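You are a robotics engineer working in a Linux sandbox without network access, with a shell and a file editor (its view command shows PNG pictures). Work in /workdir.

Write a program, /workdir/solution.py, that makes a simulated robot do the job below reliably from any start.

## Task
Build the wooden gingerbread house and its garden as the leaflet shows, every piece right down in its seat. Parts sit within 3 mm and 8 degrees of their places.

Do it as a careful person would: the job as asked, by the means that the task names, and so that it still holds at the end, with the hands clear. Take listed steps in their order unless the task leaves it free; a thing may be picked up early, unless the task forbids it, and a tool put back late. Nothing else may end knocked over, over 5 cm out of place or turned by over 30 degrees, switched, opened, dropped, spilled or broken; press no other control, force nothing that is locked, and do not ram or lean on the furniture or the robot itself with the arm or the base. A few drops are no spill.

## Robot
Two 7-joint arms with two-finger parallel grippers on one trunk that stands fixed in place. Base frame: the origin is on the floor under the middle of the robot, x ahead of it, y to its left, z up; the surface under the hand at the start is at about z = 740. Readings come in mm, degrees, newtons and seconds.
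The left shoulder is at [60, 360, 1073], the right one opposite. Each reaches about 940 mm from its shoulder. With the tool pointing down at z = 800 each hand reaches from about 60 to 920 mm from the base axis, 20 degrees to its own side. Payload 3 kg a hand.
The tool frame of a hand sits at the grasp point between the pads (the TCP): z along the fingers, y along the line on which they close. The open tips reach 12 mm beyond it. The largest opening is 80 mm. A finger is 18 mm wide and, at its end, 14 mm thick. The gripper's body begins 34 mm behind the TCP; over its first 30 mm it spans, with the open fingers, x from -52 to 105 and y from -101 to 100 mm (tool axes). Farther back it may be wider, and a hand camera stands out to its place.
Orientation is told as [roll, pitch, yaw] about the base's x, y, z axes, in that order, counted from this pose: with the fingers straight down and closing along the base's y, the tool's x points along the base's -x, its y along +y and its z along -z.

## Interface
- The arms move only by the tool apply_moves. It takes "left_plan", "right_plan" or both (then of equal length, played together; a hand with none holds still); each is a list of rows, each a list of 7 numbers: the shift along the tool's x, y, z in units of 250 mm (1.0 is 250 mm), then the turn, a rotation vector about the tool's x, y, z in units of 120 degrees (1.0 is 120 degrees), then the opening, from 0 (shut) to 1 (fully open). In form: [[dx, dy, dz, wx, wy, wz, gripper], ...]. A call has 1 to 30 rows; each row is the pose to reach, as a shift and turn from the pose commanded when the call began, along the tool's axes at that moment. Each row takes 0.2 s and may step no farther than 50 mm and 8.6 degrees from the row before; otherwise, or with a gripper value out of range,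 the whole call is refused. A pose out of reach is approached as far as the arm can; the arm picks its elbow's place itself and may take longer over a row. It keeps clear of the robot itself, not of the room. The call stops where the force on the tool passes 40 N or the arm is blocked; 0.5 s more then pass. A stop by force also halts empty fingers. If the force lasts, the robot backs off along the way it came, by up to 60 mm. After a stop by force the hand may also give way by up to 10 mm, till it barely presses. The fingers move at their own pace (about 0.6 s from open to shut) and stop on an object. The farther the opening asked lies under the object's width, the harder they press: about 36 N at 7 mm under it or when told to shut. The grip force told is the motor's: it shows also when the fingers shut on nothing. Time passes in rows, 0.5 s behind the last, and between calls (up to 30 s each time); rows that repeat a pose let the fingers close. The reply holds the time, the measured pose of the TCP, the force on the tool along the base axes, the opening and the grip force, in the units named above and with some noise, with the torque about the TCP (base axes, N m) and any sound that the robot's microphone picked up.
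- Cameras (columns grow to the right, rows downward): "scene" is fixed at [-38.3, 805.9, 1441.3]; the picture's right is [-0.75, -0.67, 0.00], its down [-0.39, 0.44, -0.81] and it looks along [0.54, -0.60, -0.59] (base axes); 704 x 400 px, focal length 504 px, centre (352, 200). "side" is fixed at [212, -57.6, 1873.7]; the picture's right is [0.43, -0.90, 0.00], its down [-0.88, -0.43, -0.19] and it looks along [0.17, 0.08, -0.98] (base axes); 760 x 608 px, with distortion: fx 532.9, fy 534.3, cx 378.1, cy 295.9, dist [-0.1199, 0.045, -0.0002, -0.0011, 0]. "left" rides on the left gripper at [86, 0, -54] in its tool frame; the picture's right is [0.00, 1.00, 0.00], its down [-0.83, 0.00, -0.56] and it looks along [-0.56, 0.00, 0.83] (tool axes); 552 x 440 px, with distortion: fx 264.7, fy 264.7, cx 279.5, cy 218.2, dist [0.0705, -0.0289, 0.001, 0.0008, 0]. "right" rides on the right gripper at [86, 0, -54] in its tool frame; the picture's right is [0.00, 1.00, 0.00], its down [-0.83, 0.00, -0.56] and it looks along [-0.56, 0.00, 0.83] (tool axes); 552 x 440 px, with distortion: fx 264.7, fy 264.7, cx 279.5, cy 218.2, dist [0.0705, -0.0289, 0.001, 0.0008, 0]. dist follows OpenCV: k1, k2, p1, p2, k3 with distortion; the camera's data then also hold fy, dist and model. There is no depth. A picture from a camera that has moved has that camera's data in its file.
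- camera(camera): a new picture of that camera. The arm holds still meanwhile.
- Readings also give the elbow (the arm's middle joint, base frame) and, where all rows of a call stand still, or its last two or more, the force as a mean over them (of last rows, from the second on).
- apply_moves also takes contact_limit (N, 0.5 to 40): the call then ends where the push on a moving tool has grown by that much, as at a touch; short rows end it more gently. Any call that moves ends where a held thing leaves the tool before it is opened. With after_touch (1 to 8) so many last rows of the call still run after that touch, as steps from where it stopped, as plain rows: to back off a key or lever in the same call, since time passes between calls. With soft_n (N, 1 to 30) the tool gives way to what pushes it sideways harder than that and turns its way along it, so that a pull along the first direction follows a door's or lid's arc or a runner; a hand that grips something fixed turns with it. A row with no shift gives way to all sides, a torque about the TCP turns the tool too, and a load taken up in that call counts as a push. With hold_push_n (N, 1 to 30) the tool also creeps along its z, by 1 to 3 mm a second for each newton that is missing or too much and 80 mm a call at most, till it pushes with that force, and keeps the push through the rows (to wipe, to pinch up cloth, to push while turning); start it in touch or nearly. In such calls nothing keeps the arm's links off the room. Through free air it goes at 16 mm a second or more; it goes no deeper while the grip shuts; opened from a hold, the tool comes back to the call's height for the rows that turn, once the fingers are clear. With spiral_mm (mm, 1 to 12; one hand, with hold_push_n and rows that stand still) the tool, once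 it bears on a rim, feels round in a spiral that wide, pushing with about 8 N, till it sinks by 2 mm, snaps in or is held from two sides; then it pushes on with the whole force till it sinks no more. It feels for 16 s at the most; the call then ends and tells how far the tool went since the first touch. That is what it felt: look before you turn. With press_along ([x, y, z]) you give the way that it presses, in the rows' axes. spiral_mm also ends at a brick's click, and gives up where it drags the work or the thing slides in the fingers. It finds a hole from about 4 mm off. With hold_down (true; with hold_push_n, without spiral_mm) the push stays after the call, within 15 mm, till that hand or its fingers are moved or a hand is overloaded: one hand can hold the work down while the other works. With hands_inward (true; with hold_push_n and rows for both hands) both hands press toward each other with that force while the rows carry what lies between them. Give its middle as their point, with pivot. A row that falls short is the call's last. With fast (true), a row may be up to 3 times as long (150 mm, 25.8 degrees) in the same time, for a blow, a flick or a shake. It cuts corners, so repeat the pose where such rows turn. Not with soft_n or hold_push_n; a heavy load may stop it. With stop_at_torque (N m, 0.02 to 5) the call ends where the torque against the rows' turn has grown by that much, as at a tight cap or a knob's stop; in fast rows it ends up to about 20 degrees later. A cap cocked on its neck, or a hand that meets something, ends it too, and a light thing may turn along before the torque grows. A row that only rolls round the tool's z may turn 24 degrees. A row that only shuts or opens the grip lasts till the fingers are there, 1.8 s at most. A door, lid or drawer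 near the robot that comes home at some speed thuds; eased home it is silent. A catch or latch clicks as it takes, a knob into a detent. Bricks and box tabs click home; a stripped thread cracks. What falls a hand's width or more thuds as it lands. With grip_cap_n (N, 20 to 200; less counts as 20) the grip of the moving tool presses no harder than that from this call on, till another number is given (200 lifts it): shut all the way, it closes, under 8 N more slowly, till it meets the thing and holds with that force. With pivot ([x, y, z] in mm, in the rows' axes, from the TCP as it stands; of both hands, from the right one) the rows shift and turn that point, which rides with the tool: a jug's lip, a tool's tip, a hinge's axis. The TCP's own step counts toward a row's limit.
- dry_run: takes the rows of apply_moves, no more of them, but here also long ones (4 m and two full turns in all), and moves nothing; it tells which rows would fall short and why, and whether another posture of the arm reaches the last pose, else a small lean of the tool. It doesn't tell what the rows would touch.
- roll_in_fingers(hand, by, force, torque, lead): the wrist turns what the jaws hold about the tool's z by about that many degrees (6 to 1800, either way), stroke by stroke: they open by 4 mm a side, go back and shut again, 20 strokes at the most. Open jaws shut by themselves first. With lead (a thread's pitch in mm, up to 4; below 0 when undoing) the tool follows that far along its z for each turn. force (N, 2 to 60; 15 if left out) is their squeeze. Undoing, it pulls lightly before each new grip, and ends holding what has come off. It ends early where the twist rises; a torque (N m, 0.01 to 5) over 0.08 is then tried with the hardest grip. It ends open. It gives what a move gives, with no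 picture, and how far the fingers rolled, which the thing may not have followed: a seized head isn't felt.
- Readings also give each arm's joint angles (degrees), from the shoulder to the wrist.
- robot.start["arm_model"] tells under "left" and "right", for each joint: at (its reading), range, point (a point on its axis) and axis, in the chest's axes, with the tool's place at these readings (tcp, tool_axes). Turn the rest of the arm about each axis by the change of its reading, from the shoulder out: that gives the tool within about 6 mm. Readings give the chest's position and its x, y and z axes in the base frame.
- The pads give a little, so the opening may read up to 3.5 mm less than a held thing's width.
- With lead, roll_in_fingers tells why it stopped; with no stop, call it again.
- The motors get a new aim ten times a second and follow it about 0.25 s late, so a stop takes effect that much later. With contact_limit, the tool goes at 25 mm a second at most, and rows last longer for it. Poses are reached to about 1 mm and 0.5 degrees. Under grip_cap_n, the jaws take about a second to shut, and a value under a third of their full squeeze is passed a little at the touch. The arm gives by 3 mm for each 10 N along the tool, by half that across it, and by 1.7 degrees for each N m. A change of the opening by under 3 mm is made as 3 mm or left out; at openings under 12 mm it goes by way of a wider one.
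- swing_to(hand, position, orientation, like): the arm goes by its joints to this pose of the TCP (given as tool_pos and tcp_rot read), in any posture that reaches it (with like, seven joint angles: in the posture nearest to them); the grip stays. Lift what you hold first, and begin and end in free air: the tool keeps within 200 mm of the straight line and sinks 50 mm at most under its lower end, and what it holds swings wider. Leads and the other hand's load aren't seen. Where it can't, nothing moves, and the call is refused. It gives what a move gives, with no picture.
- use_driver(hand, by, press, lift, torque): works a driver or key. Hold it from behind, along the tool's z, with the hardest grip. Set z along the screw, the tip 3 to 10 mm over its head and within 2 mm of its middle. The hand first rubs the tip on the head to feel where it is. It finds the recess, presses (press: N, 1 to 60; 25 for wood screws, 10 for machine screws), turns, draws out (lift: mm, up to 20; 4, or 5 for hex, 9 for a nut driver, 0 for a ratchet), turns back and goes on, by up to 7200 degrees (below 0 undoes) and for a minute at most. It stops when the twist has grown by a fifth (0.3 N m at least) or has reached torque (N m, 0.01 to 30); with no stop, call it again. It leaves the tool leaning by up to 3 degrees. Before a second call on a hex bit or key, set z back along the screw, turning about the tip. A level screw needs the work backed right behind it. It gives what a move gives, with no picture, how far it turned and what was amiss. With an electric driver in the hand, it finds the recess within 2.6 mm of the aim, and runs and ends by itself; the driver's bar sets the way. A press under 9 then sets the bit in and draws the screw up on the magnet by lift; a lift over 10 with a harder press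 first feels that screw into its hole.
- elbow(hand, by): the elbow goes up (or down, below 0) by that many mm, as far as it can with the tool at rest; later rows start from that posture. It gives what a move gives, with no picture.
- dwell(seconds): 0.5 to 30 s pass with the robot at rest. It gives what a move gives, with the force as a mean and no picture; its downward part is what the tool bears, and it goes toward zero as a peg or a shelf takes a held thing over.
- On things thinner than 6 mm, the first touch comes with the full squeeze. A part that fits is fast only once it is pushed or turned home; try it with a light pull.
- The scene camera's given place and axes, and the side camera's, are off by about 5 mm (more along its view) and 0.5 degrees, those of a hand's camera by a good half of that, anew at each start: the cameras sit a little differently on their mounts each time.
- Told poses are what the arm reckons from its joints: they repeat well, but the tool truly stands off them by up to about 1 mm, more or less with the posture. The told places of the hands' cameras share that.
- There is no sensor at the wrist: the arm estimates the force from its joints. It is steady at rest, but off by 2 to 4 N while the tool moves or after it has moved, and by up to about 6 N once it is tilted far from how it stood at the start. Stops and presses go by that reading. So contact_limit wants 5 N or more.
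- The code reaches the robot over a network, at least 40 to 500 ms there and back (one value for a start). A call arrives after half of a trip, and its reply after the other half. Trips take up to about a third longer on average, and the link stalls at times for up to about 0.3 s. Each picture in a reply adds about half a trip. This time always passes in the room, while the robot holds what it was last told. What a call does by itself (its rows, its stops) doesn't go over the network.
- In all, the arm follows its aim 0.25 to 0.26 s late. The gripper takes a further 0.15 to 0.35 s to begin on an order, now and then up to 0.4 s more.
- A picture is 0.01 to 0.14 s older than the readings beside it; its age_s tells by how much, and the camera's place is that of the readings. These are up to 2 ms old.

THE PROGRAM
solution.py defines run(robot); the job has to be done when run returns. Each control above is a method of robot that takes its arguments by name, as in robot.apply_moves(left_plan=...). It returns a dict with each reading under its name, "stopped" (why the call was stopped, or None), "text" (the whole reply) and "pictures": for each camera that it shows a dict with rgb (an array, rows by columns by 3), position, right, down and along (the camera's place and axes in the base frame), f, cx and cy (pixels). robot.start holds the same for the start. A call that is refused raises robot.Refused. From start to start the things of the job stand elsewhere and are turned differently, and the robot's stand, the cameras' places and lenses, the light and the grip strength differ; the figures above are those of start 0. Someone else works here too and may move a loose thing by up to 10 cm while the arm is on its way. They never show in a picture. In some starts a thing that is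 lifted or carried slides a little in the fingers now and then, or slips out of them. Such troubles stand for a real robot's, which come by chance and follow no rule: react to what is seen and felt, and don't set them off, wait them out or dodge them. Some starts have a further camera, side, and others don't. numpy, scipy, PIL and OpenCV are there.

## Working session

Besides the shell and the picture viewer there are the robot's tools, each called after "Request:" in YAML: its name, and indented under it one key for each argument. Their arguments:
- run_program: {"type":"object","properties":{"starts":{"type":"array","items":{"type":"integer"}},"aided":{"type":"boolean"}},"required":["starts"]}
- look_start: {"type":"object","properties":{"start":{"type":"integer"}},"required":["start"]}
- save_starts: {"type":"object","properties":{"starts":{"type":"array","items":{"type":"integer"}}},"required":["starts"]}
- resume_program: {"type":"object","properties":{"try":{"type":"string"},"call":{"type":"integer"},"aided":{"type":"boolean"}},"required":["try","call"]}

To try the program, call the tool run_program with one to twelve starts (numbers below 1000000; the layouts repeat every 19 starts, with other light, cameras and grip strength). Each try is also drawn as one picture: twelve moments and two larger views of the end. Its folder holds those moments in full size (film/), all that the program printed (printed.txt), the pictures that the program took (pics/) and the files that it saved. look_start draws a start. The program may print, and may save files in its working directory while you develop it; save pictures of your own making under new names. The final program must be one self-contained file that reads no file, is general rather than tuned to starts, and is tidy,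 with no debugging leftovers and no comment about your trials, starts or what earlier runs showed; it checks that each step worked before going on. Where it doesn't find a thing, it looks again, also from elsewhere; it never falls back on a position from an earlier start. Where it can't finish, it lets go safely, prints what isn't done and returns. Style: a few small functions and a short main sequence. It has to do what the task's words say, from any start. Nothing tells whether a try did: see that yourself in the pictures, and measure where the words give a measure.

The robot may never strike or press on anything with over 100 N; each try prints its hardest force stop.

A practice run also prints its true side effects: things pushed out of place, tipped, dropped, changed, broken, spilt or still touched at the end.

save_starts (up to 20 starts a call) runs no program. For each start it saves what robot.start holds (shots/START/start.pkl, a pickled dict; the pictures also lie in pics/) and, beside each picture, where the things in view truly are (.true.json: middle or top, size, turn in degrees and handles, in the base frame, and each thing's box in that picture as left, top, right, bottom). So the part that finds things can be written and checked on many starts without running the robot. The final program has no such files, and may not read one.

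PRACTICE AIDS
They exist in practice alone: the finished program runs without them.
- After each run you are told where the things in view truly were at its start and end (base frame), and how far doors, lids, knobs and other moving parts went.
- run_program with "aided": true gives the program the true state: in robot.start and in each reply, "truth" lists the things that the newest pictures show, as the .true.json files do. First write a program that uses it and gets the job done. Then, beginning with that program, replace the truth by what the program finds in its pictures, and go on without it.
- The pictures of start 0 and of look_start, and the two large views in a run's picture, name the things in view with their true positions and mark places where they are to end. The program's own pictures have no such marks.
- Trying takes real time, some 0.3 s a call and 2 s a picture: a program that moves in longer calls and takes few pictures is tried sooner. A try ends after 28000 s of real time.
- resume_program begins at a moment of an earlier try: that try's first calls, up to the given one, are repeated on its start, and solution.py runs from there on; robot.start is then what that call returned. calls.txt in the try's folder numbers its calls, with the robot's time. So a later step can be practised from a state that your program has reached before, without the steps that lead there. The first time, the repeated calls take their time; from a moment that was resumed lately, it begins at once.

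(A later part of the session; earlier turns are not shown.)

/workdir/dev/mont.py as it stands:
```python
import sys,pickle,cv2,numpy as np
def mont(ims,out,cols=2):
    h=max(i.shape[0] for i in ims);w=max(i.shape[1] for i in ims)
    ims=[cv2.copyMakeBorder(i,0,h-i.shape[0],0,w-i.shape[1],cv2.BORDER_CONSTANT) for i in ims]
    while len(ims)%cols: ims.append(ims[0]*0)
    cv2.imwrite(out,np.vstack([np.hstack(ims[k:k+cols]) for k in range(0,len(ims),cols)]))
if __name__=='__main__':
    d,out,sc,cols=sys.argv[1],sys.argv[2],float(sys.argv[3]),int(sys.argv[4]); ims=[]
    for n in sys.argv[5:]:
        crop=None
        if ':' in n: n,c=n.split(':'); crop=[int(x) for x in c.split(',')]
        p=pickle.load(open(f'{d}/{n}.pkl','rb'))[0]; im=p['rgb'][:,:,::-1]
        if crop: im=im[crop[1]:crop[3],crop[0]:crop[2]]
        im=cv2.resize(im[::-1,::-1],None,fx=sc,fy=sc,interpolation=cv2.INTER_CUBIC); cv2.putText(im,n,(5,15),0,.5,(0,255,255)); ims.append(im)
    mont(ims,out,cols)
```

```bash
cd /workdir/dev; cat p6_site.py
```

```text
# ---------------------------------------------------------------- keeping track of the table

SURVEY = [(510, 60, 0, 22), (660, 130, -20, 25), (630, 420, 0, 30), (430, 280, 0, 30), (500, 520, 0, 22)]   # x, y, yaw, pitch
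AROUND = [(300, -80, 30), (260, -130, 25), (280, -40, 5), (280, 60, 30), (250, 30, 40), (250, 0, 10)]   # distance, yaw, pitch
DEPTHS = {'post': 12, 'wall': 70, 'gable': 70, 'beam': 8, 'roof': 9.5, 'chimney': 11, 'lollipop': 12, 'gumdrop': 12, 'fence': 12}
STAND_INS = {'lollipop': 'chimney', 'chimney': 'lollipop'}      # parts with the same peg
LEVEL = [3, 3, 0.5, 0.1, 0.1, 3]        # how far a thing that rests on a level top may be off: shifts and turns
SEATED = [0.6, 0.6, 0.6, 0.7, 0.7, 2]   # the same for a part in its place,
RAISED = [0.5, 0.5, 2.5, 1, 1, 2]       # for one that may not be right down,
LEANING = [1.5, 1.5, 1.5, 2, 2, 2]      # for one that leans on something,
FREE = [4, 4, 4, 8, 8, 8]               # and for one that has only just been found


class Site:
    """The two hands and all that is known to be on the table."""

    def __init__(self, robot):
        self.hands = [Hand(robot, side) for side in ('left', 'right')]
        self.things, self.decks, self.bounds = [], {}, None
        self.seats, self.stores = [], []        # the places where parts belong, and those where they can stand meanwhile
        self.lost, self.failures = [], []       # parts to be looked for, and poses of the tool that did not work

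    def around(self, *without):
        """The things, less these and what they carry."""
        return [t for t in self.things if t not in without and t.carrier not in without]

    def solids(self, *without):
        return [(t.shape, t.frame) for t in self.around(*without)]

    def part_in(self, place):
        return next((t for t in self.things if t.place is place), None)

    def is_empty(self, place):
        return all(np.linalg.norm((t.frame - place.frame)[:3, 3]) > 5 for t in self.things if t.kind in SEATS)

    def other(self, hand):
        return self.hands[hand is self.hands[0]]

    def by_nearness(self, point):
        return sorted(self.hands, key=lambda hand: -hand.sign * point[1])

    def level_at(self, points):
        """The height of the table or the deck under each point."""
        levels = np.full(len(points), TABLE_Z)
        for deck in self.decks.values():
            levels[over(deck, points)] = TABLE_Z + DECK
        return levels

    # ------------------------------------------------------------ getting about

    def go(self, hand, end):
        if not hand.move(*route(hand, Room(self.solids(hand) + self.other(hand).bodies), end)):
            self.failures.append(end)
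            raise Trouble(f'the {hand.side} hand was stopped on its way')

    def park(self, hand):
        end = shift(400, 540 * hand.sign, 1080) @ DOWN
        if np.linalg.norm(hand.frame[:3, 3] - end[:3, 3]) > 20:
            self.go(hand, end)
            hand.relax()

    def travel(self, hand, end):
        """Brings the hand to a pose, with the other one out of the way."""
        self.park(self.other(hand))
        self.go(hand, end)

    def look_from(self, hand, tools):
        """Takes a picture from each of these poses that the hand can take up freely."""
        room, views = Room(self.solids()), []
        for tool, margin in zip(tools, hand.chain.solve(np.array(tools))[1]):
            if margin > 5 and min(room.clearance(solids, tool, 40) for solids in (PALM, fingers(OPEN))) >= 30:
                hand.opening = OPEN
                self.travel(hand, tool)
                views.append(hand.look())
        return views

    def overview(self, hand, offset=(0, 0)):
        return self.look_from(hand, [viewpoint((x + offset[0], y * hand.sign + offset[1], TABLE_Z), 400, yaw * hand.sign, pitch)
                                     for x, y, yaw, pitch in SURVEY])

    def circle_views(self, hand, point, scale=1.0):
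        return self.look_from(hand, [viewpoint(point, scale * distance, yaw * hand.sign, pitch) for distance, yaw, pitch in AROUND])

    # ------------------------------------------------------------ finding things

    def search(self, kind, shape, views, without=(), near=None, reach=140, tumbled=False, hints=()):
        """The likeliest pose in which the views show such a thing, or None."""
        others, count = self.solids(*without), int(2500 / len(views) ** 0.5)
        evidence = [Evidence(view, others) for view in views]

        def possible(frames, level=None):
            middles = frames[:, :3, :3] @ shape.middle + frames[:, :3, 3]
            keep = ((middles[:, :2] > self.bounds[0] - 10) & (middles[:, :2] < self.bounds[1] + 10)).all(1)
            keep &= kind in FIXTURES or level is None or self.level_at(middles) == level
            keep &= near is None or np.linalg.norm((middles - near)[:, :2], axis=1) < reach
            return list(frames[keep & (kind != 'leaflet' or frames[:, 0, 1] > 0.8)])

        def judged(frame, spread):
            frame, share = fit(shape, frame, views, spread, others=others)
            likely = kind in FIXTURES or share > 0.45 and self.could_lie(shape, frame, without)
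            return likely * share * likeness(shape, frame[None], evidence, 200)[0] * (0.93 if spread is FREE else 1), frame, spread

        frames = [frame for level in (TABLE_Z, TABLE_Z + DECK)[:1 if kind in FIXTURES else 2] for rest in RESTS[kind]
                  for shown in evidence for frame in possible(resting_guesses(shape, shift(z=level) @ rest, shown, count), level)]
        frames = climb(shape, np.array(frames), evidence, [2 + shape.radius / 12] * 2 + [0, 0, 0, 5]) if frames else []
        results = [judged(frame, LEVEL) for frame in frames[:5]] + [judged(frame, FREE) for frame in hints]
        if tumbled:
            frames = [frame for shown in evidence for frame in possible(tumbled_guesses(shape, shown, 8 * count))]
            frames = climb(shape, np.array(frames), evidence, [3 + shape.radius / 15] * 3 + [9] * 3, 90, 14) if frames else []
            results += [judged(frame, FREE) for frame in frames[:6]]
            results += [judged(place.frame, RAISED) for place in self.stores + self.seats if place.kind == kind and self.is_empty(place)]
        if not results:
            return None
        _, frame, spread = max(results, key=lambda result: result[0])
        results += [judged(frame @ shift(*shape.middle) @ turn(axis, 180) @ shift(*-shape.middle), spread)
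                    for axis in (X, Y, Z) if kind != 'leaflet' and (spread is FREE or abs(frame[2, :3] @ axis) > 0.99)]
        score, frame, _ = max(results, key=lambda result: result[0])
        note('search', kind, [(apply(f, shape.middle).round(), round(f[2, 2], 2), round(c, 2)) for c, f, _ in sorted(results, key=lambda r: -r[0])[:4]], views=views, show=[(shape, frame)], others=others)  #D
        return frame if score > (0.25 if kind in FIXTURES else 0.35) else None

    def could_lie(self, shape, frame, without):
        """Tells whether a part at this pose touches something without being far inside it."""
        if any(t.shape is shape and np.linalg.norm(t.middle - apply(frame, shape.middle)) < 10 for t in self.around(*without)):
            return False
        sunk = any(place.shape is shape and np.linalg.norm((place.frame - frame)[:3, 3]) < 16 for place in self.stores + self.seats)
        return sunk or -7 < Room(self.solids(*without)).clearance(shape, frame) < 5

    def discover(self, kind, views, **options):
        """Adds a part that the views show and that is not known yet."""
        frame = self.search(kind, SHAPES[kind], views, **options)
        if frame is not None:
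            self.things.append(Thing(kind, frame))
            self.lodge(self.things[-1])
        return frame is not None

    def lodge(self, part):
        """Notes the place that a part is right down in, if there is one."""
        part.place = None
        for place in self.stores + self.seats:
            if place.kind == part.kind and not self.part_in(place) and is_down(part.kind, part.frame, place.frame):
                part.place = place
        part.put(part.frame, part.place and part.place.carrier)

    def rounds(self, near):
        """Sets of views from round a point, and then from all over the table."""
        views = []
        for hand in self.by_nearness(near):
            views = views + self.circle_views(hand, near * (1, 1, 0) + (TABLE_Z + DECK) * Z)
            yield views
        for offset in ((0, 0), (90, 60), (-70, -60)):
            yield sum((self.overview(hand, offset) for hand in self.hands), [])

    def find(self, kind, near):
        """Looks for a part till it is found, and makes sure of it from close by."""
        for views in filter(None, self.rounds(near)):
            self.verify(views)
            frame = self.search(kind, SHAPES[kind], views, tumbled=True)
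            if frame is not None:
                point = apply(frame, SHAPES[kind].middle)
                close = self.circle_views(self.by_nearness(point)[0], point, 0.6 + SHAPES[kind].radius / 300)
                if self.discover(kind, close if len(close) > 2 else close + views, near=point, reach=60, tumbled=True, hints=[frame]):
                    return True
        return False

    def lose(self, part):
        part.put(part.frame, None)
        self.things.remove(part)
        self.lost.append(part)

    def take_stock(self):
        while self.lost and not any(hand.load for hand in self.hands):
            self.find(self.lost[0].kind, self.lost[0].middle)
            self.lost.pop(0)

    # ------------------------------------------------------------ the first look round

    def survey(self):
        """Finds the decks and the leaflet, gauges both cameras on the board, and finds the loose parts."""
        views = {hand: self.overview(hand) for hand in self.hands}
        for hand in self.hands:
            find_pads(hand, views[hand])
        self.bounds = table_bounds(sum(views.values(), []))
        for kind in FIXTURES:
            self.add_fixture(kind, sum(views.values(), []))
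        self.gauge_cameras(views)
        seen = sum(views.values(), [])
        for deck in self.decks.values():
            self.follow(deck, seen)
        for kind in ('roof', 'beam', 'chimney', 'gumdrop'):
            self.lost += [Thing(kind, self.decks['board'].frame) for _ in SEATS[kind] if not self.discover(kind, seen)]

    def add_fixture(self, kind, views):
        shape = Assembly([(SHAPES[name], seat) for name, seat in [(kind, pose()), *STOCK.get(kind, [])]])
        frame = self.search(kind, shape, views)
        if frame is None:
            frame = self.search(kind, shape, sum((self.overview(hand, (-60, 0)) for hand in self.hands), []))
        if frame is None:
            raise Trouble(f'the {kind} is not to be found')
        thing = Thing(kind, frame)
        self.things.append(thing)
        if kind not in STOCK:
            return
        self.decks[kind] = thing
        for name, seats in {'board': SEATS, 'tray': TRAY_SEATS, 'rack': RACK_SEATS}[kind].items():
            for seat in seats:
                place = Thing(name, seat, thing, 13 if kind == 'rack' else DEPTHS[name])
                (self.seats if kind == 'board' else self.stores).append(place)
                if name in STAND_INS and (kind, name) != ('board', 'chimney'):
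                    self.stores.append(Thing(STAND_INS[name], seat, thing, DEPTHS[STAND_INS[name]]))
                if any(seat is stocked for _, stocked in STOCK[kind]):
                    self.things.append(Thing(name, seat, thing))
                    self.things[-1].place = place

    def gauge_cameras(self, views):
        """Finds where each camera sits on its hand, and shifts each arm's frame so that both agree on the board."""
        board, found = self.decks['board'], {}
        for hand in self.hands[::-1]:
            views[hand] += self.circle_views(hand, board.middle)
            found[hand] = calibrate(hand, views[hand], board.shape, board.local)
            board.local = rested(board.shape, found[hand], TABLE_Z)
        for hand in self.hands:
            hand.offset = shift(*(board.frame - found[hand])[:3, 3])
            for view in views[hand]:
                view.tool = hand.offset @ view.tool
            note('mount', hand.side, twist(hand.mount @ inverse(MOUNT)), hand.offset[:3, 3], hand.tint)  #D

    # ------------------------------------------------------------ measuring known things

    def follow(self, deck, views, *without):
        """Measures a deck anew, together with the parts in it."""
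        whole = Assembly([(deck.shape, pose())] + [(t.shape, t.local) for t in self.around(*without) if t.carrier is deck])
        others = self.solids(deck)
        frame, share = fit(whole, rested(deck.shape, deck.frame, TABLE_Z), views, LEVEL, others=others)
        note('follow', deck.kind, twist(inverse(deck.frame) @ frame), share, views=views, show=[(whole, frame)], others=others)  #D
        if share < 0.4:
            found = self.search(deck.kind, whole, views, [deck], deck.middle)
            frame, share = max([(frame, share)] + ([] if found is None else [fit(whole, found, views, LEVEL, others=others)]),
                               key=lambda result: result[1])
        if share < 0.3:
            raise Trouble(f'the {deck.kind} is not where it was')
        deck.local = frame

    def refit(self, part, views, spread, guess=None):
        """Measures a part anew; gives the share of its edges that were found."""
        others = self.solids(part) + (part.carrier.bodies if part.carrier in self.hands else [])
        frame, share = fit(part.shape, part.frame if guess is None else guess, views, spread, others=others)
        note('refit', part.kind, twist(inverse(part.frame) @ frame), share, views=views, show=[(part.shape, frame)], others=others)  #D
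        if share > 0.3:
            part.put(frame, part.carrier)
        return share

    def refit_loose(self, part, views):
        rest = rested(part.shape, part.frame, self.level_at(part.middle[None])[0])
        resting = np.abs(apply(rest, part.shape.corners) - apply(part.frame, part.shape.corners)).max() < 2.5
        return self.refit(part, views, LEVEL, rest) if resting else self.refit(part, views, LEANING)

    def locate(self, part, views):
        """Measures a part before it is gripped; notes it as lost if it is gone."""
        if part.carrier in self.hands:
            self.refit(part, views, LEANING)
            return
        if part.place:
            self.follow(part.carrier, views)
        share = self.refit(part, views, SEATED, nearest_twin(part.kind, seat_pose(self, part.place), part.frame)) if part.place \
            else self.refit_loose(part, views)
        if share < 0.5 and not part.place:
            frame = self.search(part.kind, part.shape, views, [part], part.middle, hints=[part.frame])
            if frame is not None and fit(part.shape, frame, views, LEVEL, others=self.solids(part))[1] > share + 0.1:
                part.local = nearest_twin(part.kind, frame, part.frame)
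                share = self.refit_loose(part, views)
        if share < 0.35:
            self.lose(part)
            raise Trouble(f'the {part.kind} is not where it was')

    def verify(self, views):
        """Checks that the parts which these views show well are still where they were."""
        for part in [t for t in self.things if t.kind in SEATS and (t.place or t).depth < 20]:
            others = self.solids(part)
            showing = [view for view in views if np.linalg.norm(view.camera[:3, 3] - part.middle) < 380
                       and len(visible_edges(part.shape, part.frame, view, others)) > 0.4 * len(facing_edges(part.shape, part.frame, view))]
            if len(showing) > 1:
                share = self.refit(part, showing, RAISED) if part.place else self.refit_loose(part, showing)
                if share < 0.3:
                    self.lose(part)
                elif part.place and not is_down(part.kind, part.frame, seat_pose(self, part.place)):
                    self.lodge(part)


def over(deck, points):
    """Tells which points lie over a deck."""
    return deck.shape.distances(apply(inverse(deck.frame), points) * (1, 1, 0) - 0.5 * Z)[:, 0] < 0


def rested(shape, frame, level):
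    """The pose nearest to this one in which the shape rests on a top at that level."""
    rest = shape.resting(-frame[2, :3])
    rotation = frame[:3, :3] @ rest[:3, :3].T
    rest = turn(Z, np.degrees(np.arctan2(rotation[1, 0] - rotation[0, 1], rotation[0, 0] + rotation[1, 1]))) @ rest
    return shift(*(apply(frame, shape.middle) - apply(rest, shape.middle))[:2], level) @ rest


def is_down(kind, frame, seat):
    error = twist(inverse(nearest_twin(kind, seat, frame)) @ frame)
    return np.linalg.norm(error[:3]) < 2.4 and np.linalg.norm(error[3:]) < 7


def bearers_of(site, place):
    kind = {'beam': 'gable', 'roof': 'gable', 'chimney': 'beam'}.get(place.kind) if place in site.seats else None
    return [part for part in site.things if part.kind == kind and part.place in site.seats]


def seat_pose(site, place):
    """Where a part has to go: the beam, the roof and the chimney follow the parts that bear them."""
    bearers = bearers_of(site, place)
    if not bearers:
        return place.frame
    offsets = [apply(part.frame, np.array([0, 0, 120.0 * (part.kind == 'gable')]))
               - apply(part.place.frame, np.array([0, 0, 120.0 * (part.kind == 'gable')])) for part in bearers]
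    middle = shift(*np.mean(offsets, axis=0)[:2])
    if len(bearers) == 1:
        return middle @ place.frame
    line = bearers[0].place.middle - bearers[1].place.middle
    yaw = np.degrees(np.cross(line, offsets[0] - offsets[1])[2] / (line @ line))
    centre = (bearers[0].place.middle + bearers[1].place.middle) / 2
    return middle @ shift(*centre) @ turn(Z, yaw) @ shift(*-centre) @ place.frame
```

```bash
cd /workdir/dev; cat p7_task.py d_debug.py dbg.py build.sh
```

```text
# ---------------------------------------------------------------- moving one part

def come_to(hand, tool, way_out, wide):
    """Brings the open fingers gently round a part; tells whether they got there."""
    hand.move(backed(tool, 25, way_out), backed(tool, 14, way_out), step=6, contact_limit=12)
    for aside in (0, 0.7, -0.7, 1.4, -1.4) if wide else (0,):
        aim = tool @ shift(y=aside)
        if wide:
            hand.settle(backed(aim, 9, way_out))
        if hand.move(backed(aim, 4, way_out), step=3 if wide else 6, contact_limit=10) and hand.move(aim, step=2, contact_limit=10):
            hand.settle(aim)
        if np.linalg.norm((hand.frame - aim)[:3, 3]) < 1.6:
            return True
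        hand.move(backed(aim, 9, way_out), step=4)
    return False


def take(site, hand, part, grip, way_out):
    """Looks at a part from two distances and grips it; tells False if it had moved, so that the plan no longer fits."""
    planned, views = part.frame, []
    for distance in (80, 36):
        hand.move(backed(part.frame @ grip.frame, distance, way_out), step=20)
        views.append(hand.look())
        site.locate(part, views)
        if np.abs(twist(inverse(planned) @ part.frame)).max() > 6:
            return False
    tool = part.frame @ grip.frame
    if come_to(hand, tool, way_out, grip.width + SPARE > OPEN):
        hand.set_opening(0)
        note('gripped', part.kind, hand.width, twist(inverse(tool) @ hand.frame))  #D
        if hand.width > 2.5 and abs(hand.width + 1 - grip.width) < 2.5 + 2 * grip.play:
            error = twist(inverse(hand.frame) @ tool) * (1, 0, 1, *((0, 1, 0) if grip.play < 1 else (1, 1, 1)))
            part.put(hand.frame @ untwist(error) @ inverse(grip.frame), hand)
            part.place, part.urgent, hand.load, hand.grip = None, False, part, grip
            return True
        hand.set_opening(grip.width + SPARE)
    site.failures.append(tool)
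    hand.move(backed(tool, 25, way_out), backed(tool, 80, way_out), step=10)
    raise Trouble(f'the fingers missed the {part.kind}')


def pick(site, part, leg):
    """Grips the part and lifts it clear; tells whether it is held as planned."""
    hand, way_out, depth = leg.hand, leg.start.out, part.place.depth if part.place else 0
    part.put(part.frame @ leg.start.twin, part.carrier)
    hand.opening = min(leg.grip.width + SPARE, OPEN)
    site.travel(hand, backed(part.frame @ leg.grip.frame, 80, way_out))
    if not take(site, hand, part, leg.grip, way_out):
        return False
    if not hand.slide((depth + 6) * way_out, 4, 20):
        raise Trouble(f'the {part.kind} does not come loose')
    hand.move(shift(*(20 if depth else 45) * way_out) @ hand.frame, step=10)
    if leg.grip.play < ROUGH and leg.grip not in UPRIGHT_GRIPS[part.kind]:
        check_load(site, hand, hand.look())
    return as_planned(leg)


def as_planned(leg):
    error = twist(leg.hand.load.local @ leg.grip.frame)
    return np.linalg.norm(error[:3]) < 3 and np.linalg.norm(error[3:]) < 5 and leg.hand.grip.play == leg.grip.play


def check_load(site, hand, view):
    """Measures how the part lies in the fingers, where it may have slid."""
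    part, others, play = hand.load, site.solids(hand.load), hand.grip.play
    frame, share = fit(part.shape, part.frame, [view], [0.4, 0.15, 0.4, play, max(play, 0.4), play], view.tool, others, (2, 2, 1.5, 1.5))
    loose = [5, 0.15, 5, play, 7 + 2 * play, play]
    starts = view.tool @ jittered((inverse(view.tool) @ part.frame)[None], apply(inverse(part.local), np.zeros(3)), loose, 1000)
    starts = climb(part.shape, starts, [Evidence(view)], [0.5] * 6, 8, 3)
    slid, slid_share = max((fit(part.shape, part.frame, [view], loose, view.tool, others, (3, 2, 2, 1.5, 1.5), start)
                            for start in [frame, *starts[:3]]), key=lambda result: result[1])
    note('load', part.kind, twist(inverse(view.tool) @ frame @ inverse(part.local)), share, twist(inverse(view.tool) @ slid @ inverse(part.local)), slid_share, views=[view], show=[(part.shape, slid if slid_share > share + 0.12 else frame)], others=others)  #D
    if max(share, slid_share) < 0.25:
        hand.grip = dataclasses.replace(hand.grip, play=ROUGH)
    else:
        part.put(slid if slid_share > share + 0.12 else frame, hand)


def hand_over(site, leg):
    """Holds the part out, and takes it with the other hand."""
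    giver, part, (taker, grip) = leg.hand, leg.hand.load, leg.taker
    site.travel(giver, leg.place.frame @ leg.grip.frame)
    check_load(site, giver, giver.look())
    tool, held = part.frame @ grip.frame, giver.grip
    if not as_planned(leg) or not taker.reaches([*sweep(taker, taker.joints, tool @ shift(z=-130), 8)[1:], tool]):
        return
    taker.opening = min(grip.width + SPARE, OPEN)
    site.go(taker, tool @ shift(z=-130))
    if take(site, taker, part, grip, -tool[:3, 2]):
        giver.load = None
        giver.set_opening(held.width + SPARE)
        giver.move(giver.frame @ shift(z=-40), step=6, contact_limit=15)
        giver.move(giver.frame @ shift(z=-60), step=20)
        check_load(site, taker, taker.look())


def sight(site, hand, place):
    """Measures the held part and the place that it goes to, in one picture."""
    view = hand.look()
    check_load(site, hand, view)
    site.follow(place.carrier, [view])
    for bearer in bearers_of(site, place):
        site.refit(bearer, [view], SEATED)


def insert(site, leg):
    """Lowers the held part into the place till it is right down; tells False if it has slid, so that the plan no longer fits."""
    hand, part, place, axis = leg.hand, leg.hand.load, leg.place, leg.place.way_out

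    def aim(height, aside=(0, 0, 0)):
        return shift(*(height * axis + aside)) @ seat_pose(site, place) @ leg.end.twin @ inverse(part.local)

    def height():
        return (part.frame - seat_pose(site, place))[:3, 3] @ axis

    site.travel(hand, aim(place.depth + 55))
    sight(site, hand, place)
    for along, across in ((0, 0), (0, 0), (1, 0), (-1, 0), (0, 1), (0, -1), (2.2, 0), (-2.2, 0)):
        if not as_planned(leg):
            return False
        hand.move(aim(place.depth + 12), step=15)
        sight(site, hand, place)
        sideways = unit(np.cross(hand.frame[:3, 1], axis))
        aside = along * sideways + across * np.cross(axis, sideways)
        hand.move(aim(place.depth + 3, aside), step=5)
        hand.settle(aim(place.depth + 3, aside), part.local[:3, 3])
        note('poised', part.kind, twist(inverse(seat_pose(site, place) @ leg.end.twin) @ part.frame))  #D
        free = hand.slide(-9 * axis, 1.5, 9) and height() < place.depth - 4.5
        if free and height() > 8:
            free = hand.slide((4 - height()) * axis, 5, 14)
        if free:
            hand.slide((-4 - height()) * axis, 1.5, 8)
        note('pushed', part.kind, free, twist(inverse(seat_pose(site, place) @ leg.end.twin) @ part.frame))  #D
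        if height() < 1.8 + SHORT * (place in site.stores):
            return True
        hand.slide((place.depth + 4 - height()) * axis, 5, 25)
    site.failures += [aim(0)] * 2
    hand.move(aim(place.depth + 30), step=15)
    raise Trouble(f'the {part.kind} does not go in')


def lay_down(site, leg):
    """Lowers the held part onto a free spot till it touches."""
    site.travel(leg.hand, shift(z=40) @ leg.place.frame @ leg.end.twin @ inverse(leg.hand.load.local))
    if leg.hand.slide((0, 0, -34), 4, 10):
        leg.hand.slide((0, 0, -10), 1.5, 7)


def let_go(site, leg):
    """Opens the fingers, backs off and checks that the part has stayed in the place."""
    hand, part, place = leg.hand, leg.hand.load, leg.place
    hand.load, part.place = None, place if place.depth else None
    part.put(seat_pose(site, place) @ leg.end.twin, place.carrier)
    hand.set_opening(hand.grip.width + SPARE)
    tool = hand.frame
    hand.move(backed(tool, 15, place.way_out), step=5, contact_limit=15)
    hand.move(backed(tool, 25, place.way_out), backed(tool, 60, place.way_out), step=20)
    view = hand.look()
    if not place.depth:
        site.locate(part, [view])
        return
    site.follow(place.carrier, [view], part)
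    share = site.refit(part, [view], RAISED)
    note('left', part.kind, share, twist(inverse(seat_pose(site, place) @ leg.end.twin) @ part.frame))  #D
    if share < 0.3 or not is_down(part.kind, part.frame, seat_pose(site, place)):
        site.lose(part)
        raise Trouble(f'the {part.kind} did not stay in its place')


def carry_out(site, part, leg):
    """Takes a part along a leg, as far as things stay as they were planned."""
    note('LEG', part.kind, leg.hand.side, round(leg.cost, 1), leg.grip.width, leg.grip.play, twist(leg.grip.frame @ DOWN), 'goal' if leg.place in site.seats else 'hand' if leg.taker else 'hole' if leg.place.depth else 'spot')  #D
    if not leg.hand.load and not pick(site, part, leg):
        return
    if leg.taker:
        hand_over(site, leg)
    elif not leg.place.depth:
        lay_down(site, leg)
        let_go(site, leg)
    elif insert(site, leg):
        let_go(site, leg)


# ---------------------------------------------------------------- the job

def recover(site, trouble):
    """After trouble, lifts the hands and notes what they have lost."""
    print(f'Trying again: {trouble}.')
    note('TROUBLE', trouble)  #D
    for hand in site.hands:
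        if hand.load and (isinstance(trouble, Slip) or hand.width < 2):
            part, hand.load = hand.load, None
            site.lose(part)
        if hand.frame[2, 3] < 960:
            with contextlib.suppress(Slip):
                hand.slide((0, 0, 50), 10, 20)


def candidates(site, kind):
    """The parts to be moved next: the one in hand, else any that lie in the way, else those of this kind."""
    parts = [t for t in site.things if t.kind in SEATS and t.place not in site.seats]
    held = [t for t in parts if t.carrier in site.hands]
    strays = [t for t in parts if t.urgent or not t.place and over(site.decks['board'], apply(t.frame, t.shape.cloud)).any()]
    return held or strays or sorted((t for t in parts if t.kind == kind), key=lambda t: t.frame[2, 2] > 0.95)


def obstacles(site, part):
    """The parts that keep the hand from this one and can be taken away next; the house comes down in reverse order."""
    def freed_by(gone):
        return any(ways_to_pick(site, part, site.solids(part, *gone), rough) for rough in (False, True))

    others = sorted((t for t in site.around(part) if t.kind in SEATS), key=lambda t: np.linalg.norm(t.middle - part.middle))
    seated = [t for t in others if t.place in site.seats]
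    movable = [t for t in others if t not in seated and np.linalg.norm(t.middle - part.middle) < 200]
    if freed_by(movable):
        return sorted(movable[:4], key=lambda t: not freed_by([t]))
    part.urgent = freed_by(others)
    last = max((t.kind for t in seated), key=list(SEATS).index, default=None)
    return [t for t in seated if t.kind == last and part.urgent]


def next_leg(site, seat, parts):
    """The part to move, and how: toward the seat if possible, else to a better place, else something that is in its way."""
    for part in parts:
        if part.kind == seat.kind and (leg := plan(site, part, seat)):
            return part, leg
    for part in parts:
        if not part.place and (leg := plan_away(site, part, holes=part.kind != seat.kind)):
            return part, leg
    for part in obstacles(site, parts[0]):
        if leg := plan_away(site, part):
            return part, leg
    raise Trouble(f'no grip brings the {parts[0].kind} any further')


def work_on(site, seat):
    """Does the next thing that brings a part into this seat."""
    dump_state(site)  #D
    if parts := candidates(site, seat.kind):
        carry_out(site, *next_leg(site, seat, parts))
    else:
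        site.find(seat.kind, seat.middle)


def clear_ahead(site):
    """Stands the small parts in the tray which the hand could hardly get at once the house is up."""
    house = [(seat.shape, seat.frame) for seat in site.seats if seat.kind not in ('gumdrop', 'fence')]
    for part in [t for t in site.things if t.kind in ('chimney', 'gumdrop')]:
        staying = [(t.shape, t.frame) for t in site.around(part) if t.kind not in ('post', 'wall', 'gable', 'beam', 'roof', 'gumdrop')]
        later, now = (min([way.cost for way in ways_to_pick(site, part, solids).values()], default=99)
                      for solids in (staying + house, staying))
        note('ahead', part.kind, part.middle, later, now)  #D
        for _ in range(4 * (later > now + 5)):
            try:
                if part in site.things and not part.place:
                    dump_state(site)  #D
                    stores = [store for store in spare_holes(site, part.kind) if store.carrier is site.decks['tray']]
                    carry_out(site, *next_leg(site, stores[0], [part]))
            except Trouble as trouble:
                recover(site, trouble)


def empty_seats(site):
    return [seat for seat in site.seats if not site.part_in(seat)]


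def inspect(site):
    """Looks the house and the garden over from all sides."""
    board = site.decks['board']
    views = sum((site.circle_views(hand, board.middle + 50 * Z, 1.1) for hand in site.hands), [])
    site.follow(board, views)
    site.verify(views)


def build(site):
    """Fills the seats in their order, and again any that is found empty later."""
    tries = collections.Counter()
    while site.lost or empty_seats(site):
        try:
            site.take_stock()
            for seat in empty_seats(site)[:1]:
                tries[seat] += 1
                if tries[seat] > 16:
                    return
                work_on(site, seat)
            if not empty_seats(site):
                inspect(site)
        except Trouble as trouble:
            recover(site, trouble)
            if 'no grip' in str(trouble) and tries[seat] > 2: return  #D
            tries[None] += 1
            if tries[None] > 60:
                return


def finish(site):
    """Sets down what a hand still holds, and takes both hands away."""
    for hand in site.hands:
        with contextlib.suppress(Trouble):
            if hand.load and (leg := plan_away(site, hand.load)):
                carry_out(site, hand.load, leg)
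        with contextlib.suppress(Trouble):
            if hand.load:
                hand.slide((0, 0, TABLE_Z - hand.frame[2, 3]), 5, 8)
                hand.load = None
                hand.set_opening(hand.width + SPARE)
                hand.slide((0, 0, 60), 10, 20)
        with contextlib.suppress(Trouble):
            site.park(hand)


def run(robot):
    site = Site(robot)
    try:
        if load_state(site): site.survey = site.take_stock; globals()['clear_ahead'] = lambda site: 0  #D
        site.survey()
        site.take_stock()
        clear_ahead(site)
        build(site)
    except (Trouble, robot.Refused) as trouble:
        print(f'Stopped: {trouble}.')
    missing = [seat.kind for seat in empty_seats(site)] if site.seats else ['everything']
    print(f'Not done. Still to be seated: {", ".join(missing)}.' if missing else 'The house and its garden are built.')
    finish(site)


# ---- debugging harness
import pickle, time, traceback, os
np.set_printoptions(precision=2, suppress=True, linewidth=200, legacy='1.25')
_LOG = []; _STATE = {'n': 0, 't': 0, 'pic': 0}
def note(*a, views=None, show=None, others=()):
    tag = ''
    if views is not None:
        _STATE['n'] += 1; tag = f" #{_STATE['n']}"
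        try:
            v = max(views, key=lambda v: len(visible_edges(*show[0], v, others))) if len(views) > 2 else views[-1]
            im = cv2.resize(v.image[:, :, ::-1].astype(np.uint8), None, fx=2, fy=2, interpolation=cv2.INTER_CUBIC)
            for shape, T in show:
                idx = visible_edges(shape, T, v, others)
                if len(idx):
                    px = v.project(apply(inverse(v.camera) @ T, shape.edges[idx])); _, _, _, off, st = match_edges(shape, T, v, idx, 1.5)
                    for p, o, s in zip(px, off, st):
                        cv2.circle(im, (int((p[0] + .5) * 16 - 4), int((p[1] + .5) * 16 - 4)), 7, (0, 255, 0) if abs(o) < 1 and s > .4 else (255, 0, 255), -1, cv2.LINE_AA, 3)
            cv2.imwrite(f"ov{_STATE['n']:04d}.jpg", im[::-1, ::-1], [1, 88])
        except Exception as e: tag += f' ({e})'
    with open('log.txt', 'a') as f: print(f"{_STATE['t']:.0f}s c{len(_LOG)} p{_STATE['pic']}", *[round(float(x), 2) if isinstance(x, (float, np.floating)) else x for x in a], tag, file=f)
RESUME = None
def _all(site): return site.things + site.seats + site.stores + site.lost
def state_of(site):
    everything = _all(site)
    everything += [t.place for t in site.things if t.place and t.place not in everything]
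    ix = lambda t: None if t is None else t.side if isinstance(t, Hand) else everything.index(t)
    return dict(n=(len(site.things), len(site.seats), len(site.stores), len(site.lost)), bounds=site.bounds, failures=site.failures,
                things=[(t.kind, t.local, ix(t.carrier), t.depth, ix(t.place) if t not in site.lost else None) for t in everything],
                loads=[(ix(h.load), h.grip and vars(h.grip)) for h in site.hands],
                hands=[{k: getattr(h, k) for k in ('mount', 'tint', 'offset', 'bias', 'opening', 'reading', 'width', 'joints')} for h in site.hands])
def dump_state(site): pickle.dump(state_of(site), open(f'state{len(_LOG):04d}.pkl', 'wb'))
def restore(site, st):
    ts = [Thing(k, l, None, d) for k, l, c, d, p in st['things']]
    for t, (k, l, c, d, p) in zip(ts, st['things']):
        t.carrier = None if c is None else site.hands[c == 'right'] if isinstance(c, str) else ts[c]; t.place = None if p is None else ts[p]
    a, b, c, d = (*st['n'], 0)[:4]; site.things, site.seats, site.stores = ts[:a], ts[a:a + b], ts[a + b:a + b + c]; site.bounds = st['bounds']
    site.lost = ts[a + b + c:a + b + c + d]; site.failures = st.get('failures', [])
    site.decks = {t.kind: t for t in site.things if t.kind in STOCK}
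    for h, d in zip(site.hands, st['hands']): vars(h).update(d)
    for h, (l, g) in zip(site.hands, st.get('loads', [])): h.load = None if l is None else ts[l]; h.grip = g and Grip(**g)
    return site
def load_state(site):
    if RESUME:
        import base64; return restore(site, pickle.loads(base64.b64decode(RESUME)))
class _Spy:
    def __init__(s, robot): s.r = robot; s.start = robot.start; s.Refused = robot.Refused
    def __getattr__(s, name):
        def call(**k):
            r = getattr(s.r, name)(**k); _STATE['t'] = r.get('t', _STATE['t'])
            q = dict(r)
            if name == 'camera':
                _STATE['pic'] += 1
                q['pictures'] = {c: {**p, 'rgb': cv2.imencode('.png', p['rgb'])[1]} for c, p in r['pictures'].items()}
            _LOG.append((name, k, q))
            with open('replies.pkl', 'ab') as f: pickle.dump(_LOG[-1], f)
            _LOG[-1] = None
            if r.get('stopped') and 'as was asked' not in r['stopped'] or 'out of reach' in r['text'] or 'fall short' in r['text']:
                note('  stop', name, (r.get('stopped') or [l for l in r['text'].split('\n') if 'reach' in l or 'short' in l][0])[:130], *[r.get(x[:-5] + '_ft_force') for x in k if x.endswith('_plan')])
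            snd = [l for l in r['text'].split('\n') if 'sound' in l.lower() or 'heard' in l.lower()]
            if snd: note('  sound', snd)
            return r
        return call
_run = run
def run(robot):
    t = time.time(); pickle.dump(robot.start, open('start.pkl', 'wb'))
    try: _run(_Spy(robot))
    except Exception: note(traceback.format_exc()); print(traceback.format_exc()[-600:])
    import resource; note('END cpu', time.process_time(), 'wall', time.time() - t, 'rss', resource.getrusage(resource.RUSAGE_SELF).ru_maxrss // 1024)
import pickle,json,sys,time,os
def note(*a,**k):
    if VERBOSE: print(*a)
VERBOSE=False
def dump_state(s): pass
for f in ('p1_geo','p2_models','p3_vision','p4_arm','p5_plan','p6_site','p7_task'):
    if os.path.exists(f'/workdir/dev/{f}.py'): exec(compile(open(f'/workdir/dev/{f}.py').read(),f'/workdir/dev/{f}.py','exec'))
from mont import mont
np.set_printoptions(precision=2,suppress=True,linewidth=170)
def load(run,n): return pickle.load(open(f'/workdir/runs/{run}/{n}.pkl','rb'))
def truth(i): return json.load(open(f'/workdir/shots/{i%19}/pics/000_scene.true.json'))['things']
def overlay(view,items,sc=3,crop=True,others=(),fingers=True,pad=25):
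    im=cv2.resize(view.image[:,:,::-1].astype(np.uint8),None,fx=sc,fy=sc,interpolation=cv2.INTER_CUBIC); allp=[]
    for shape,T in items:
        idx=visible_edges(shape,T,view,others)
        if not len(idx): continue
        px=view.project(apply(inverse(view.camera)@T,shape.edges[idx])); allp.append(px)
        _,_,_,off,st=match_edges(shape,T,view,idx,1.5)
        for p,o,s in zip(px,off,st):
            cv2.circle(im,(int((p[0]+.5)*sc*8-4),int((p[1]+.5)*sc*8-4)),9 if sc>1.5 else 4,(0,255,0) if abs(o)<1 and s>.4 else (255,0,255),-1,cv2.LINE_AA,3)
    if crop and allp:
        a=np.concatenate(allp); lo=(np.maximum(a.min(0)-pad,0)*sc).astype(int); hi=((a.max(0)+pad)*sc).astype(int); im=im[lo[1]:hi[1],lo[0]:hi[0]]
    return np.ascontiguousarray(im[::-1,::-1])
def fitin(im,w,h):
    s=min(w/im.shape[1],h/im.shape[0],1); return cv2.resize(im,None,fx=s,fy=s,interpolation=cv2.INTER_AREA)
def reading(o,side): return pose(o[side+'_tool_pos'],Rotation.from_euler('xyz',o[side+'_tcp_rot'],degrees=True).as_matrix()@np.diag([-1,1,-1.]))
def tpose(t,z): return shift(t['centre'][0],t['centre'][1],z)@turn(Z,t['yaw'])
def true_decks(i):
    t=truth(i); B=tpose(t[0],758)
    c=np.mean([x['centre'] for x in t[1:5]],0); d=np.subtract(t[4]['centre'],t[1]['centre']); Tr=shift(c[0],c[1],758)@turn(Z,np.degrees(np.arctan2(d[1],d[0])))@shift(y=-35)
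    c=np.mean([x['centre'] for x in t[5:9]],0); d=np.subtract(t[8]['centre'],t[5]['centre']); Rk=shift(c[0],c[1],758)@turn(Z,np.degrees(np.arctan2(d[1],d[0]))-90)
    return B,Tr,Rk

class H:
    def __init__(s,mount=MOUNT,width=80): s.mount=mount; s.width=width; s.tint=np.array([-.165,.205]); s.offset=pose()
def survey_views(i):
    hs={'left':H(),'right':H()}; vs={'left':[],'right':[]}
    for s,p,o in load(f'005_start{i}','survey'): vs[s].append(View(p,hs[s]))
    return hs,vs
def replies(run):
    out=[]
    with open(f'/workdir/runs/{run}/replies.pkl','rb') as f:
        while True:
            try: out.append(pickle.load(f))
            except EOFError: return out
def show_calls(run,a,b):
    for n,(name,k,r) in enumerate(replies(run),1):
        if a<=n<=b:
            s=[x[:-5] for x in k if x.endswith('_plan')] or [k.get('camera',k.get('hand','left'))]; s=s[0]
            rows=k.get(s+'_plan',[])
            print(n,name,s,len(rows),{x:y for x,y in k.items() if not x.endswith('_plan')},'t',r.get('t'),r.get(s+'_tool_pos'),r.get(s+'_tcp_rot'),'F',r.get(s+'_ft_force'),'w',r.get(s+'_width'),r.get(s+'_grip_force'),(r.get('stopped') or '')[:70])

_d=open('/workdir/dev/d_debug.py').read(); exec(_d[_d.index('def _all'):_d.index('def load_state')])
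class Dry:
    def __init__(s,run): s.start=pickle.load(open(f'/workdir/runs/{run}/start.pkl','rb'))
    def dry_run(s,**k): return {'text':''}
    Refused=KeyError
def site_at(run,call=None):
    import glob
    f=sorted(glob.glob(f'/workdir/runs/{run}/state*.pkl')); f=f[0] if call is None else [x for x in f if int(x[-8:-4])<=call][-1]
    site=restore(Site(Dry(run)),pickle.load(open(f,'rb'))); site.park=lambda h:0; return site
def views_in(run,site,calls,R=None):
    R=R or replies(run); out=[]
    for c in calls:
        name,k,r=R[c-1]; side=k['camera']; h=site.hands[side=='right']
        last=[x[2] for x in R[:c] if x[0] in('apply_moves','swing_to')][-1]; h.load=None; h.read(last)
        p=dict(r['pictures'][side]); p['rgb']=cv2.imdecode(p['rgb'],1); out.append(View(p,h))
    return out
#!/bin/bash
# ./build.sh -> debug build; ./build.sh final -> tidy build
cd /workdir/dev
if [ "$1" = final ]; then cat p[1-9]_*.py | grep -v '#D$' > ../solution.py; else cat p[1-9]_*.py d_debug.py > ../solution.py; fi
if [ "$1" = resume ]; then echo "RESUME = '$(base64 -w0 ../runs/$2/state$(printf %04d $3).pkl)'" >> ../solution.py; fi
python -c "import ast;ast.parse(open('../solution.py').read())"; wc -l ../solution.py
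```

```bash
cd /workdir/dev; cat bench.py; echo ------; cat t35.py; echo -----; cat mkbench.py; echo ----; cat brief.py; cat seg.sh
```

```text
from dbg import *
B=pickle.load(open('/tmp/bench.pkl','rb'))
def setup(b):
    site=restore(Site(Dry(b['run'])),b['state']); h=site.hands[b['side']=='right']
    def mk(v):
        p=dict(v[0]); p['rgb']=cv2.imdecode(p['rgb'],1); h.read(v[1]); w=View(p,h); h.bias=inverse(h.offset@h.reading)@w.tool; return w
    grip=Grip(*b['grip']); h.read(b['gripped']); tool=h.frame
    part=min((t for t in site.things if t.kind==b['kind']),key=lambda t:np.linalg.norm((t.frame-tool@inverse(grip.frame))[:3,3]))
    part.put(nearest_twin(part.kind,part.frame,tool@inverse(grip.frame)),part.carrier)
    views=[]
    for v in b['pick']: views.append(mk(v)); site.locate(part,views)
    tool=part.frame@grip.frame; h.read(b['gripped']); grasp(h,part,grip,tool)
    h.read(b['end']); place=min((p for p in site.seats+site.stores if p.kind==part.kind),key=lambda p:np.linalg.norm((p.frame-part.frame)[:3,3]))
    return site,h,part,place,mk
def grasp(hand,part,grip,tool):
    error = twist(inverse(hand.frame) @ tool) * (1, 0, 1, *((0, 1, 0) if grip.play < 1 else (1, 1, 1)))
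    part.put(hand.frame @ untwist(error) @ inverse(grip.frame), hand); part.place, hand.load, hand.grip = None, part, grip
def error(b,site,h,part,place,seat=None):
    h.read(b['end']); s=seat_pose(site,place) if seat is None else seat; d=(part.frame-s)[:3,3]; ax=unit(np.cross(h.frame[:3,1],Z))
    return np.array([d@ax,d@h.frame[:3,1],d[2]])
------
from bench import *
def sub(shape,keep):
    s=copy.copy(shape)
    for n in('edges','tangents','left','right','signs','steps'): setattr(s,n,getattr(shape,n)[keep])
    return s
E=[]
for b in B[int(sys.argv[1])::2]:
    if b['kind'] not in('post','gumdrop','fence','lollipop'): continue
    site,h,part,place,mk=setup(b); vs=[mk(v) for v in b['sight']][-2:]; d=place.carrier; d0=d.local.copy(); l0=part.local.copy(); res=[]
    for v in vs: site.follow(d,[v]) if (h.read(b['sight'][-2:][vs.index(v)][1]) or 1) else 0
    res.append(error(b,site,h,part,place)); d1=d.local.copy()
    sh=d.shape; near=sub(sh,(sh.signs!=0)&(np.linalg.norm(sh.edges-place.local[:3,3],axis=1)<45)); 
    def local(vs,spread):
        oth=site.solids(d,h)+[(t.shape,t.frame) for t in site.things if t.carrier is d]+[(part.shape,v.tool@part.local) for v in vs[-1:]]
        d.local,share=fit(near,d1,vs,spread,place.frame*0+d1@place.local,oth,(3,3,2,1.5,1.5)); return error(b,site,h,part,place)
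    res.append(local(vs,[1.5,1.5,1,.05,.05,.2])); d2=d.local.copy()
    for v in vs: h.read(b['sight'][-2:][vs.index(v)][1]); check_load(site,h,v)
    res.append(error(b,site,h,part,place)); d.local=d1; res.append(error(b,site,h,part,place))
    print(b['run'][2:],b['call'],b['kind'][:4],round(np.degrees(np.arcsin(h.frame[2,0]))),b['tries'],*[r.round(1) for r in res],flush=True); E.append(res)
print(np.sqrt(np.mean(np.square(E),0)))
-----
from dbg import *
import re,glob
# collects simple pick-and-insert legs into /tmp/bench.pkl
out=[]
for run in sys.argv[1:]:
    R=replies(run); L=[l.split() for l in open(f'/workdir/runs/{run}/log.txt')]; L=[w for w in L if len(w)>3 and w[1][0]=='c' and w[1][1:].isdigit()]
    starts=[i for i,w in enumerate(L) if w[3]=='LEG']
    for i,j in zip(starts,starts[1:]+[len(L)]):
        seg=L[i:j]; c=lambda w:int(w[1][1:]); g=[w for w in seg if w[3]=='gripped']; p=[w for w in seg if w[3]=='pushed']; l=[w for w in seg if w[3]=='left']
        if not(g and p and l) or seg[0][-1] not in('goal','hole'): continue
        side=seg[0][5]; txt=' '.join(seg[0]); six=np.array(re.search(r'\[(.*)\]',txt)[1].split(),float)
        play=float(seg[0][8]) if not seg[0][8].startswith('[') else .25
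        def view(n):
            last=[x[2] for x in R[:n] if x[0] in('apply_moves','swing_to')][-1]; return R[n-1][2]['pictures'][side],{k:v for k,v in last.items() if k!='pictures'}
        cams=lambda a,b:[view(n) for n in range(a,b+1) if R[n-1][0]=='camera' and R[n-1][1]['camera']==side]
        f=[x for x in sorted(glob.glob(f'/workdir/runs/{run}/state*.pkl')) if int(x[-8:-4])<=c(seg[0])][-1]
        out.append(dict(run=run,call=c(seg[0]),kind=seg[0][4],side=side,grip=(untwist(six)@DOWN,float(seg[0][7]),0,play),state=pickle.load(open(f,'rb')),pick=cams(c(seg[0]),c(g[0])),gripped=R[c(g[0])-1][2],
                        sight=cams(c(g[0]),c(p[0])),first=R[c(p[0])-1][2],end=R[c(p[-1])-1][2],tries=len(p),after=cams(c(p[-1]),c(l[0]))))
pickle.dump(out,open('/tmp/bench.pkl','wb')); print(len(out))
----
import sys,re
# one line per leg
for run in sys.argv[1:]:
    print('==',run); cur=''
    for l in open(f'/workdir/runs/{run}/log.txt'):
        w=l.split()
        if len(w)<4: continue
        k=w[3]
        if k=='LEG':
            print(cur) if cur else 0
            cur=f"{w[1]} {w[4]} {w[5][0]} c{w[6]} w{w[7]} {'R ' if w[8]=='20.0' else ''}{w[-1]}:"
        elif k=='gripped': cur+=f' g{w[5]}'
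        elif k=='pushed': cur+=' P' if w[5]=='True' else ' x'
        elif k=='left': cur+=f' ok{w[5]}'
        elif k=='TROUBLE': cur+=f' !!{w[1]} '+' '.join(w[4:])
        elif k=='search' and cur: m=re.search(r'\[\(array\((\[.*?\])\), (\S+), (\S+?)\)',l); cur+=f" S({w[4]} {re.sub(r'[ .]','',m[1])} z{m[2]} {m[3]} {w[-1]})"
        elif k in('stop','sound'): cur+=f" [{w[1]} {' '.join(w[4:])[:70]}]"
        elif k=='END' or 'Error' in l or k=='Traceback': print(cur); cur=''; print(l.strip())
    if cur: print(cur)
#!/bin/bash
awk -v a=$2 -v b=$3 '{c=substr($2,2)+0; if (c>=a && c<=b) print}' /workdir/runs/$1/log.txt | sed -E 's/array\(//g; s/\]\)/]/g; s/  +/ /g; s/\[ /[/g; s/ \]/]/g; s/\. / /g; s/\.,/,/g; s/^[0-9]+s //; s/ p[0-9]+ / /' | grep -v -E "${4:-zzzz}" | cut -c1-${5:-170}
```

```bash
cd /workdir/dev; ls ../runs | tail -5; ls ../runs/011_start3 | grep state | tail -5; python brief.py 011_start3 | tail -14; cat t16.py
```

```text
010_start3
010_start4
011_start3
011_start4
011_start5
state0611.pkl
state0639.pkl
state0671.pkl
state0672.pkl
state0673.pkl
c259 gable l c0.0 w6 goal: g5.5 P ok0.84
c285 beam l c0.0 w14 goal: g13.7 P ok0.93
c311 roof r c2.8 w18 goal: g16.6 P ok0.94
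c343 roof l c2.7 w18 goal: g16.6 P ok0.93
c374 chimney r c9.4 w24 goal: g23.7
c392 chimney r c3.9 w24 goal:
c396 chimney r c4.9 w24 goal: x x x P ok0.69
c437 lollipop r c0.5 w10 goal: g9.6 P ok0.82
c464 lollipop r c0.2 w10 goal: g9.6 P ok0.82
c496 gumdrop r c18.0 w18 hole: g16.6 P ok0.8
c530 gumdrop l c9.0 w18 goal: g17.0 x x x x x x x P ok0.79
c615 gumdrop r c14.6 w18 hole: g17.0 P ok0.74
c640 gumdrop r c13.5 w18 goal: g16.6 P ok0.75 !!c671 no grip brings the gumdrop any further !!c672 no grip brings the gumdrop any further !!c673 no grip brings the gumdrop any further
1042s c676 p126 END cpu 238.58 wall 1118.87 rss 351
from t13 import *
def advance_to(site,n):
    g=site.things[-1].local
    for seat in site.seats[:n]:
        free=[t for t in site.things if t.kind==seat.kind and t.place not in site.seats]
        if not free or seat.kind=='gumdrop': site.things.append(Thing('gumdrop',g)); free=site.things[-1:]
        part=free[0]; part.put(seat.frame,seat.carrier); part.place=seat
def explain(site,place,solids,grips,top=12):
    room=Room([*solids,(place.shape,place.frame)]); rows=[]
    cases=[(g,place.frame@tw@g.frame) for g in grips for tw in SYMMETRIES[place.kind]]
    cases=[c for c in cases if c[1][2,2]<-0.1]
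    if not cases: print('no cases'); return
    T=np.array([c[1] for c in cases]); S=[h.chain.solve(shift(*40*place.way_out)@T) for h in site.hands]
    for k,(g,t) in enumerate(cases):
        p=[room.clearance(PALM,backed(t,z,place.way_out)) for z in HEIGHTS]; f=[room.clearance(fingers(g.width+SPARE),backed(t,z,place.way_out)) for z in HEIGHTS]
        w=[round(room.clearance(WRIST,h.chain.wrist(t,s[0][k]))) for h,s in zip(site.hands,S)]
        rows.append((-min(min(p),12)-3*min(min(f),1.4)+ (1+t[2,2])*2,g.width,Rotation.from_matrix((t@DOWN)[:3,:3]).as_euler('xyz',degrees=True).round(),np.round(p),round(min(f),1),'ik',S[0][1][k].round(),S[1][1][k].round(),'wrist',w,round(t[2,3]-207*t[2,2]-740)))
    for r in sorted(rows,key=lambda r:r[0])[:top]: print(*r[1:])
if __name__=='__main__':
    i,n=int(sys.argv[1]),int(sys.argv[2]); site=truth_site(i); advance_to(site,n); seat=site.seats[n]
    part=[t for t in site.things if t.kind==seat.kind and t.place not in site.seats][0]
    print('seat',seat.kind); explain(site,seat,site.solids(part),UPRIGHT_GRIPS[seat.kind])
```

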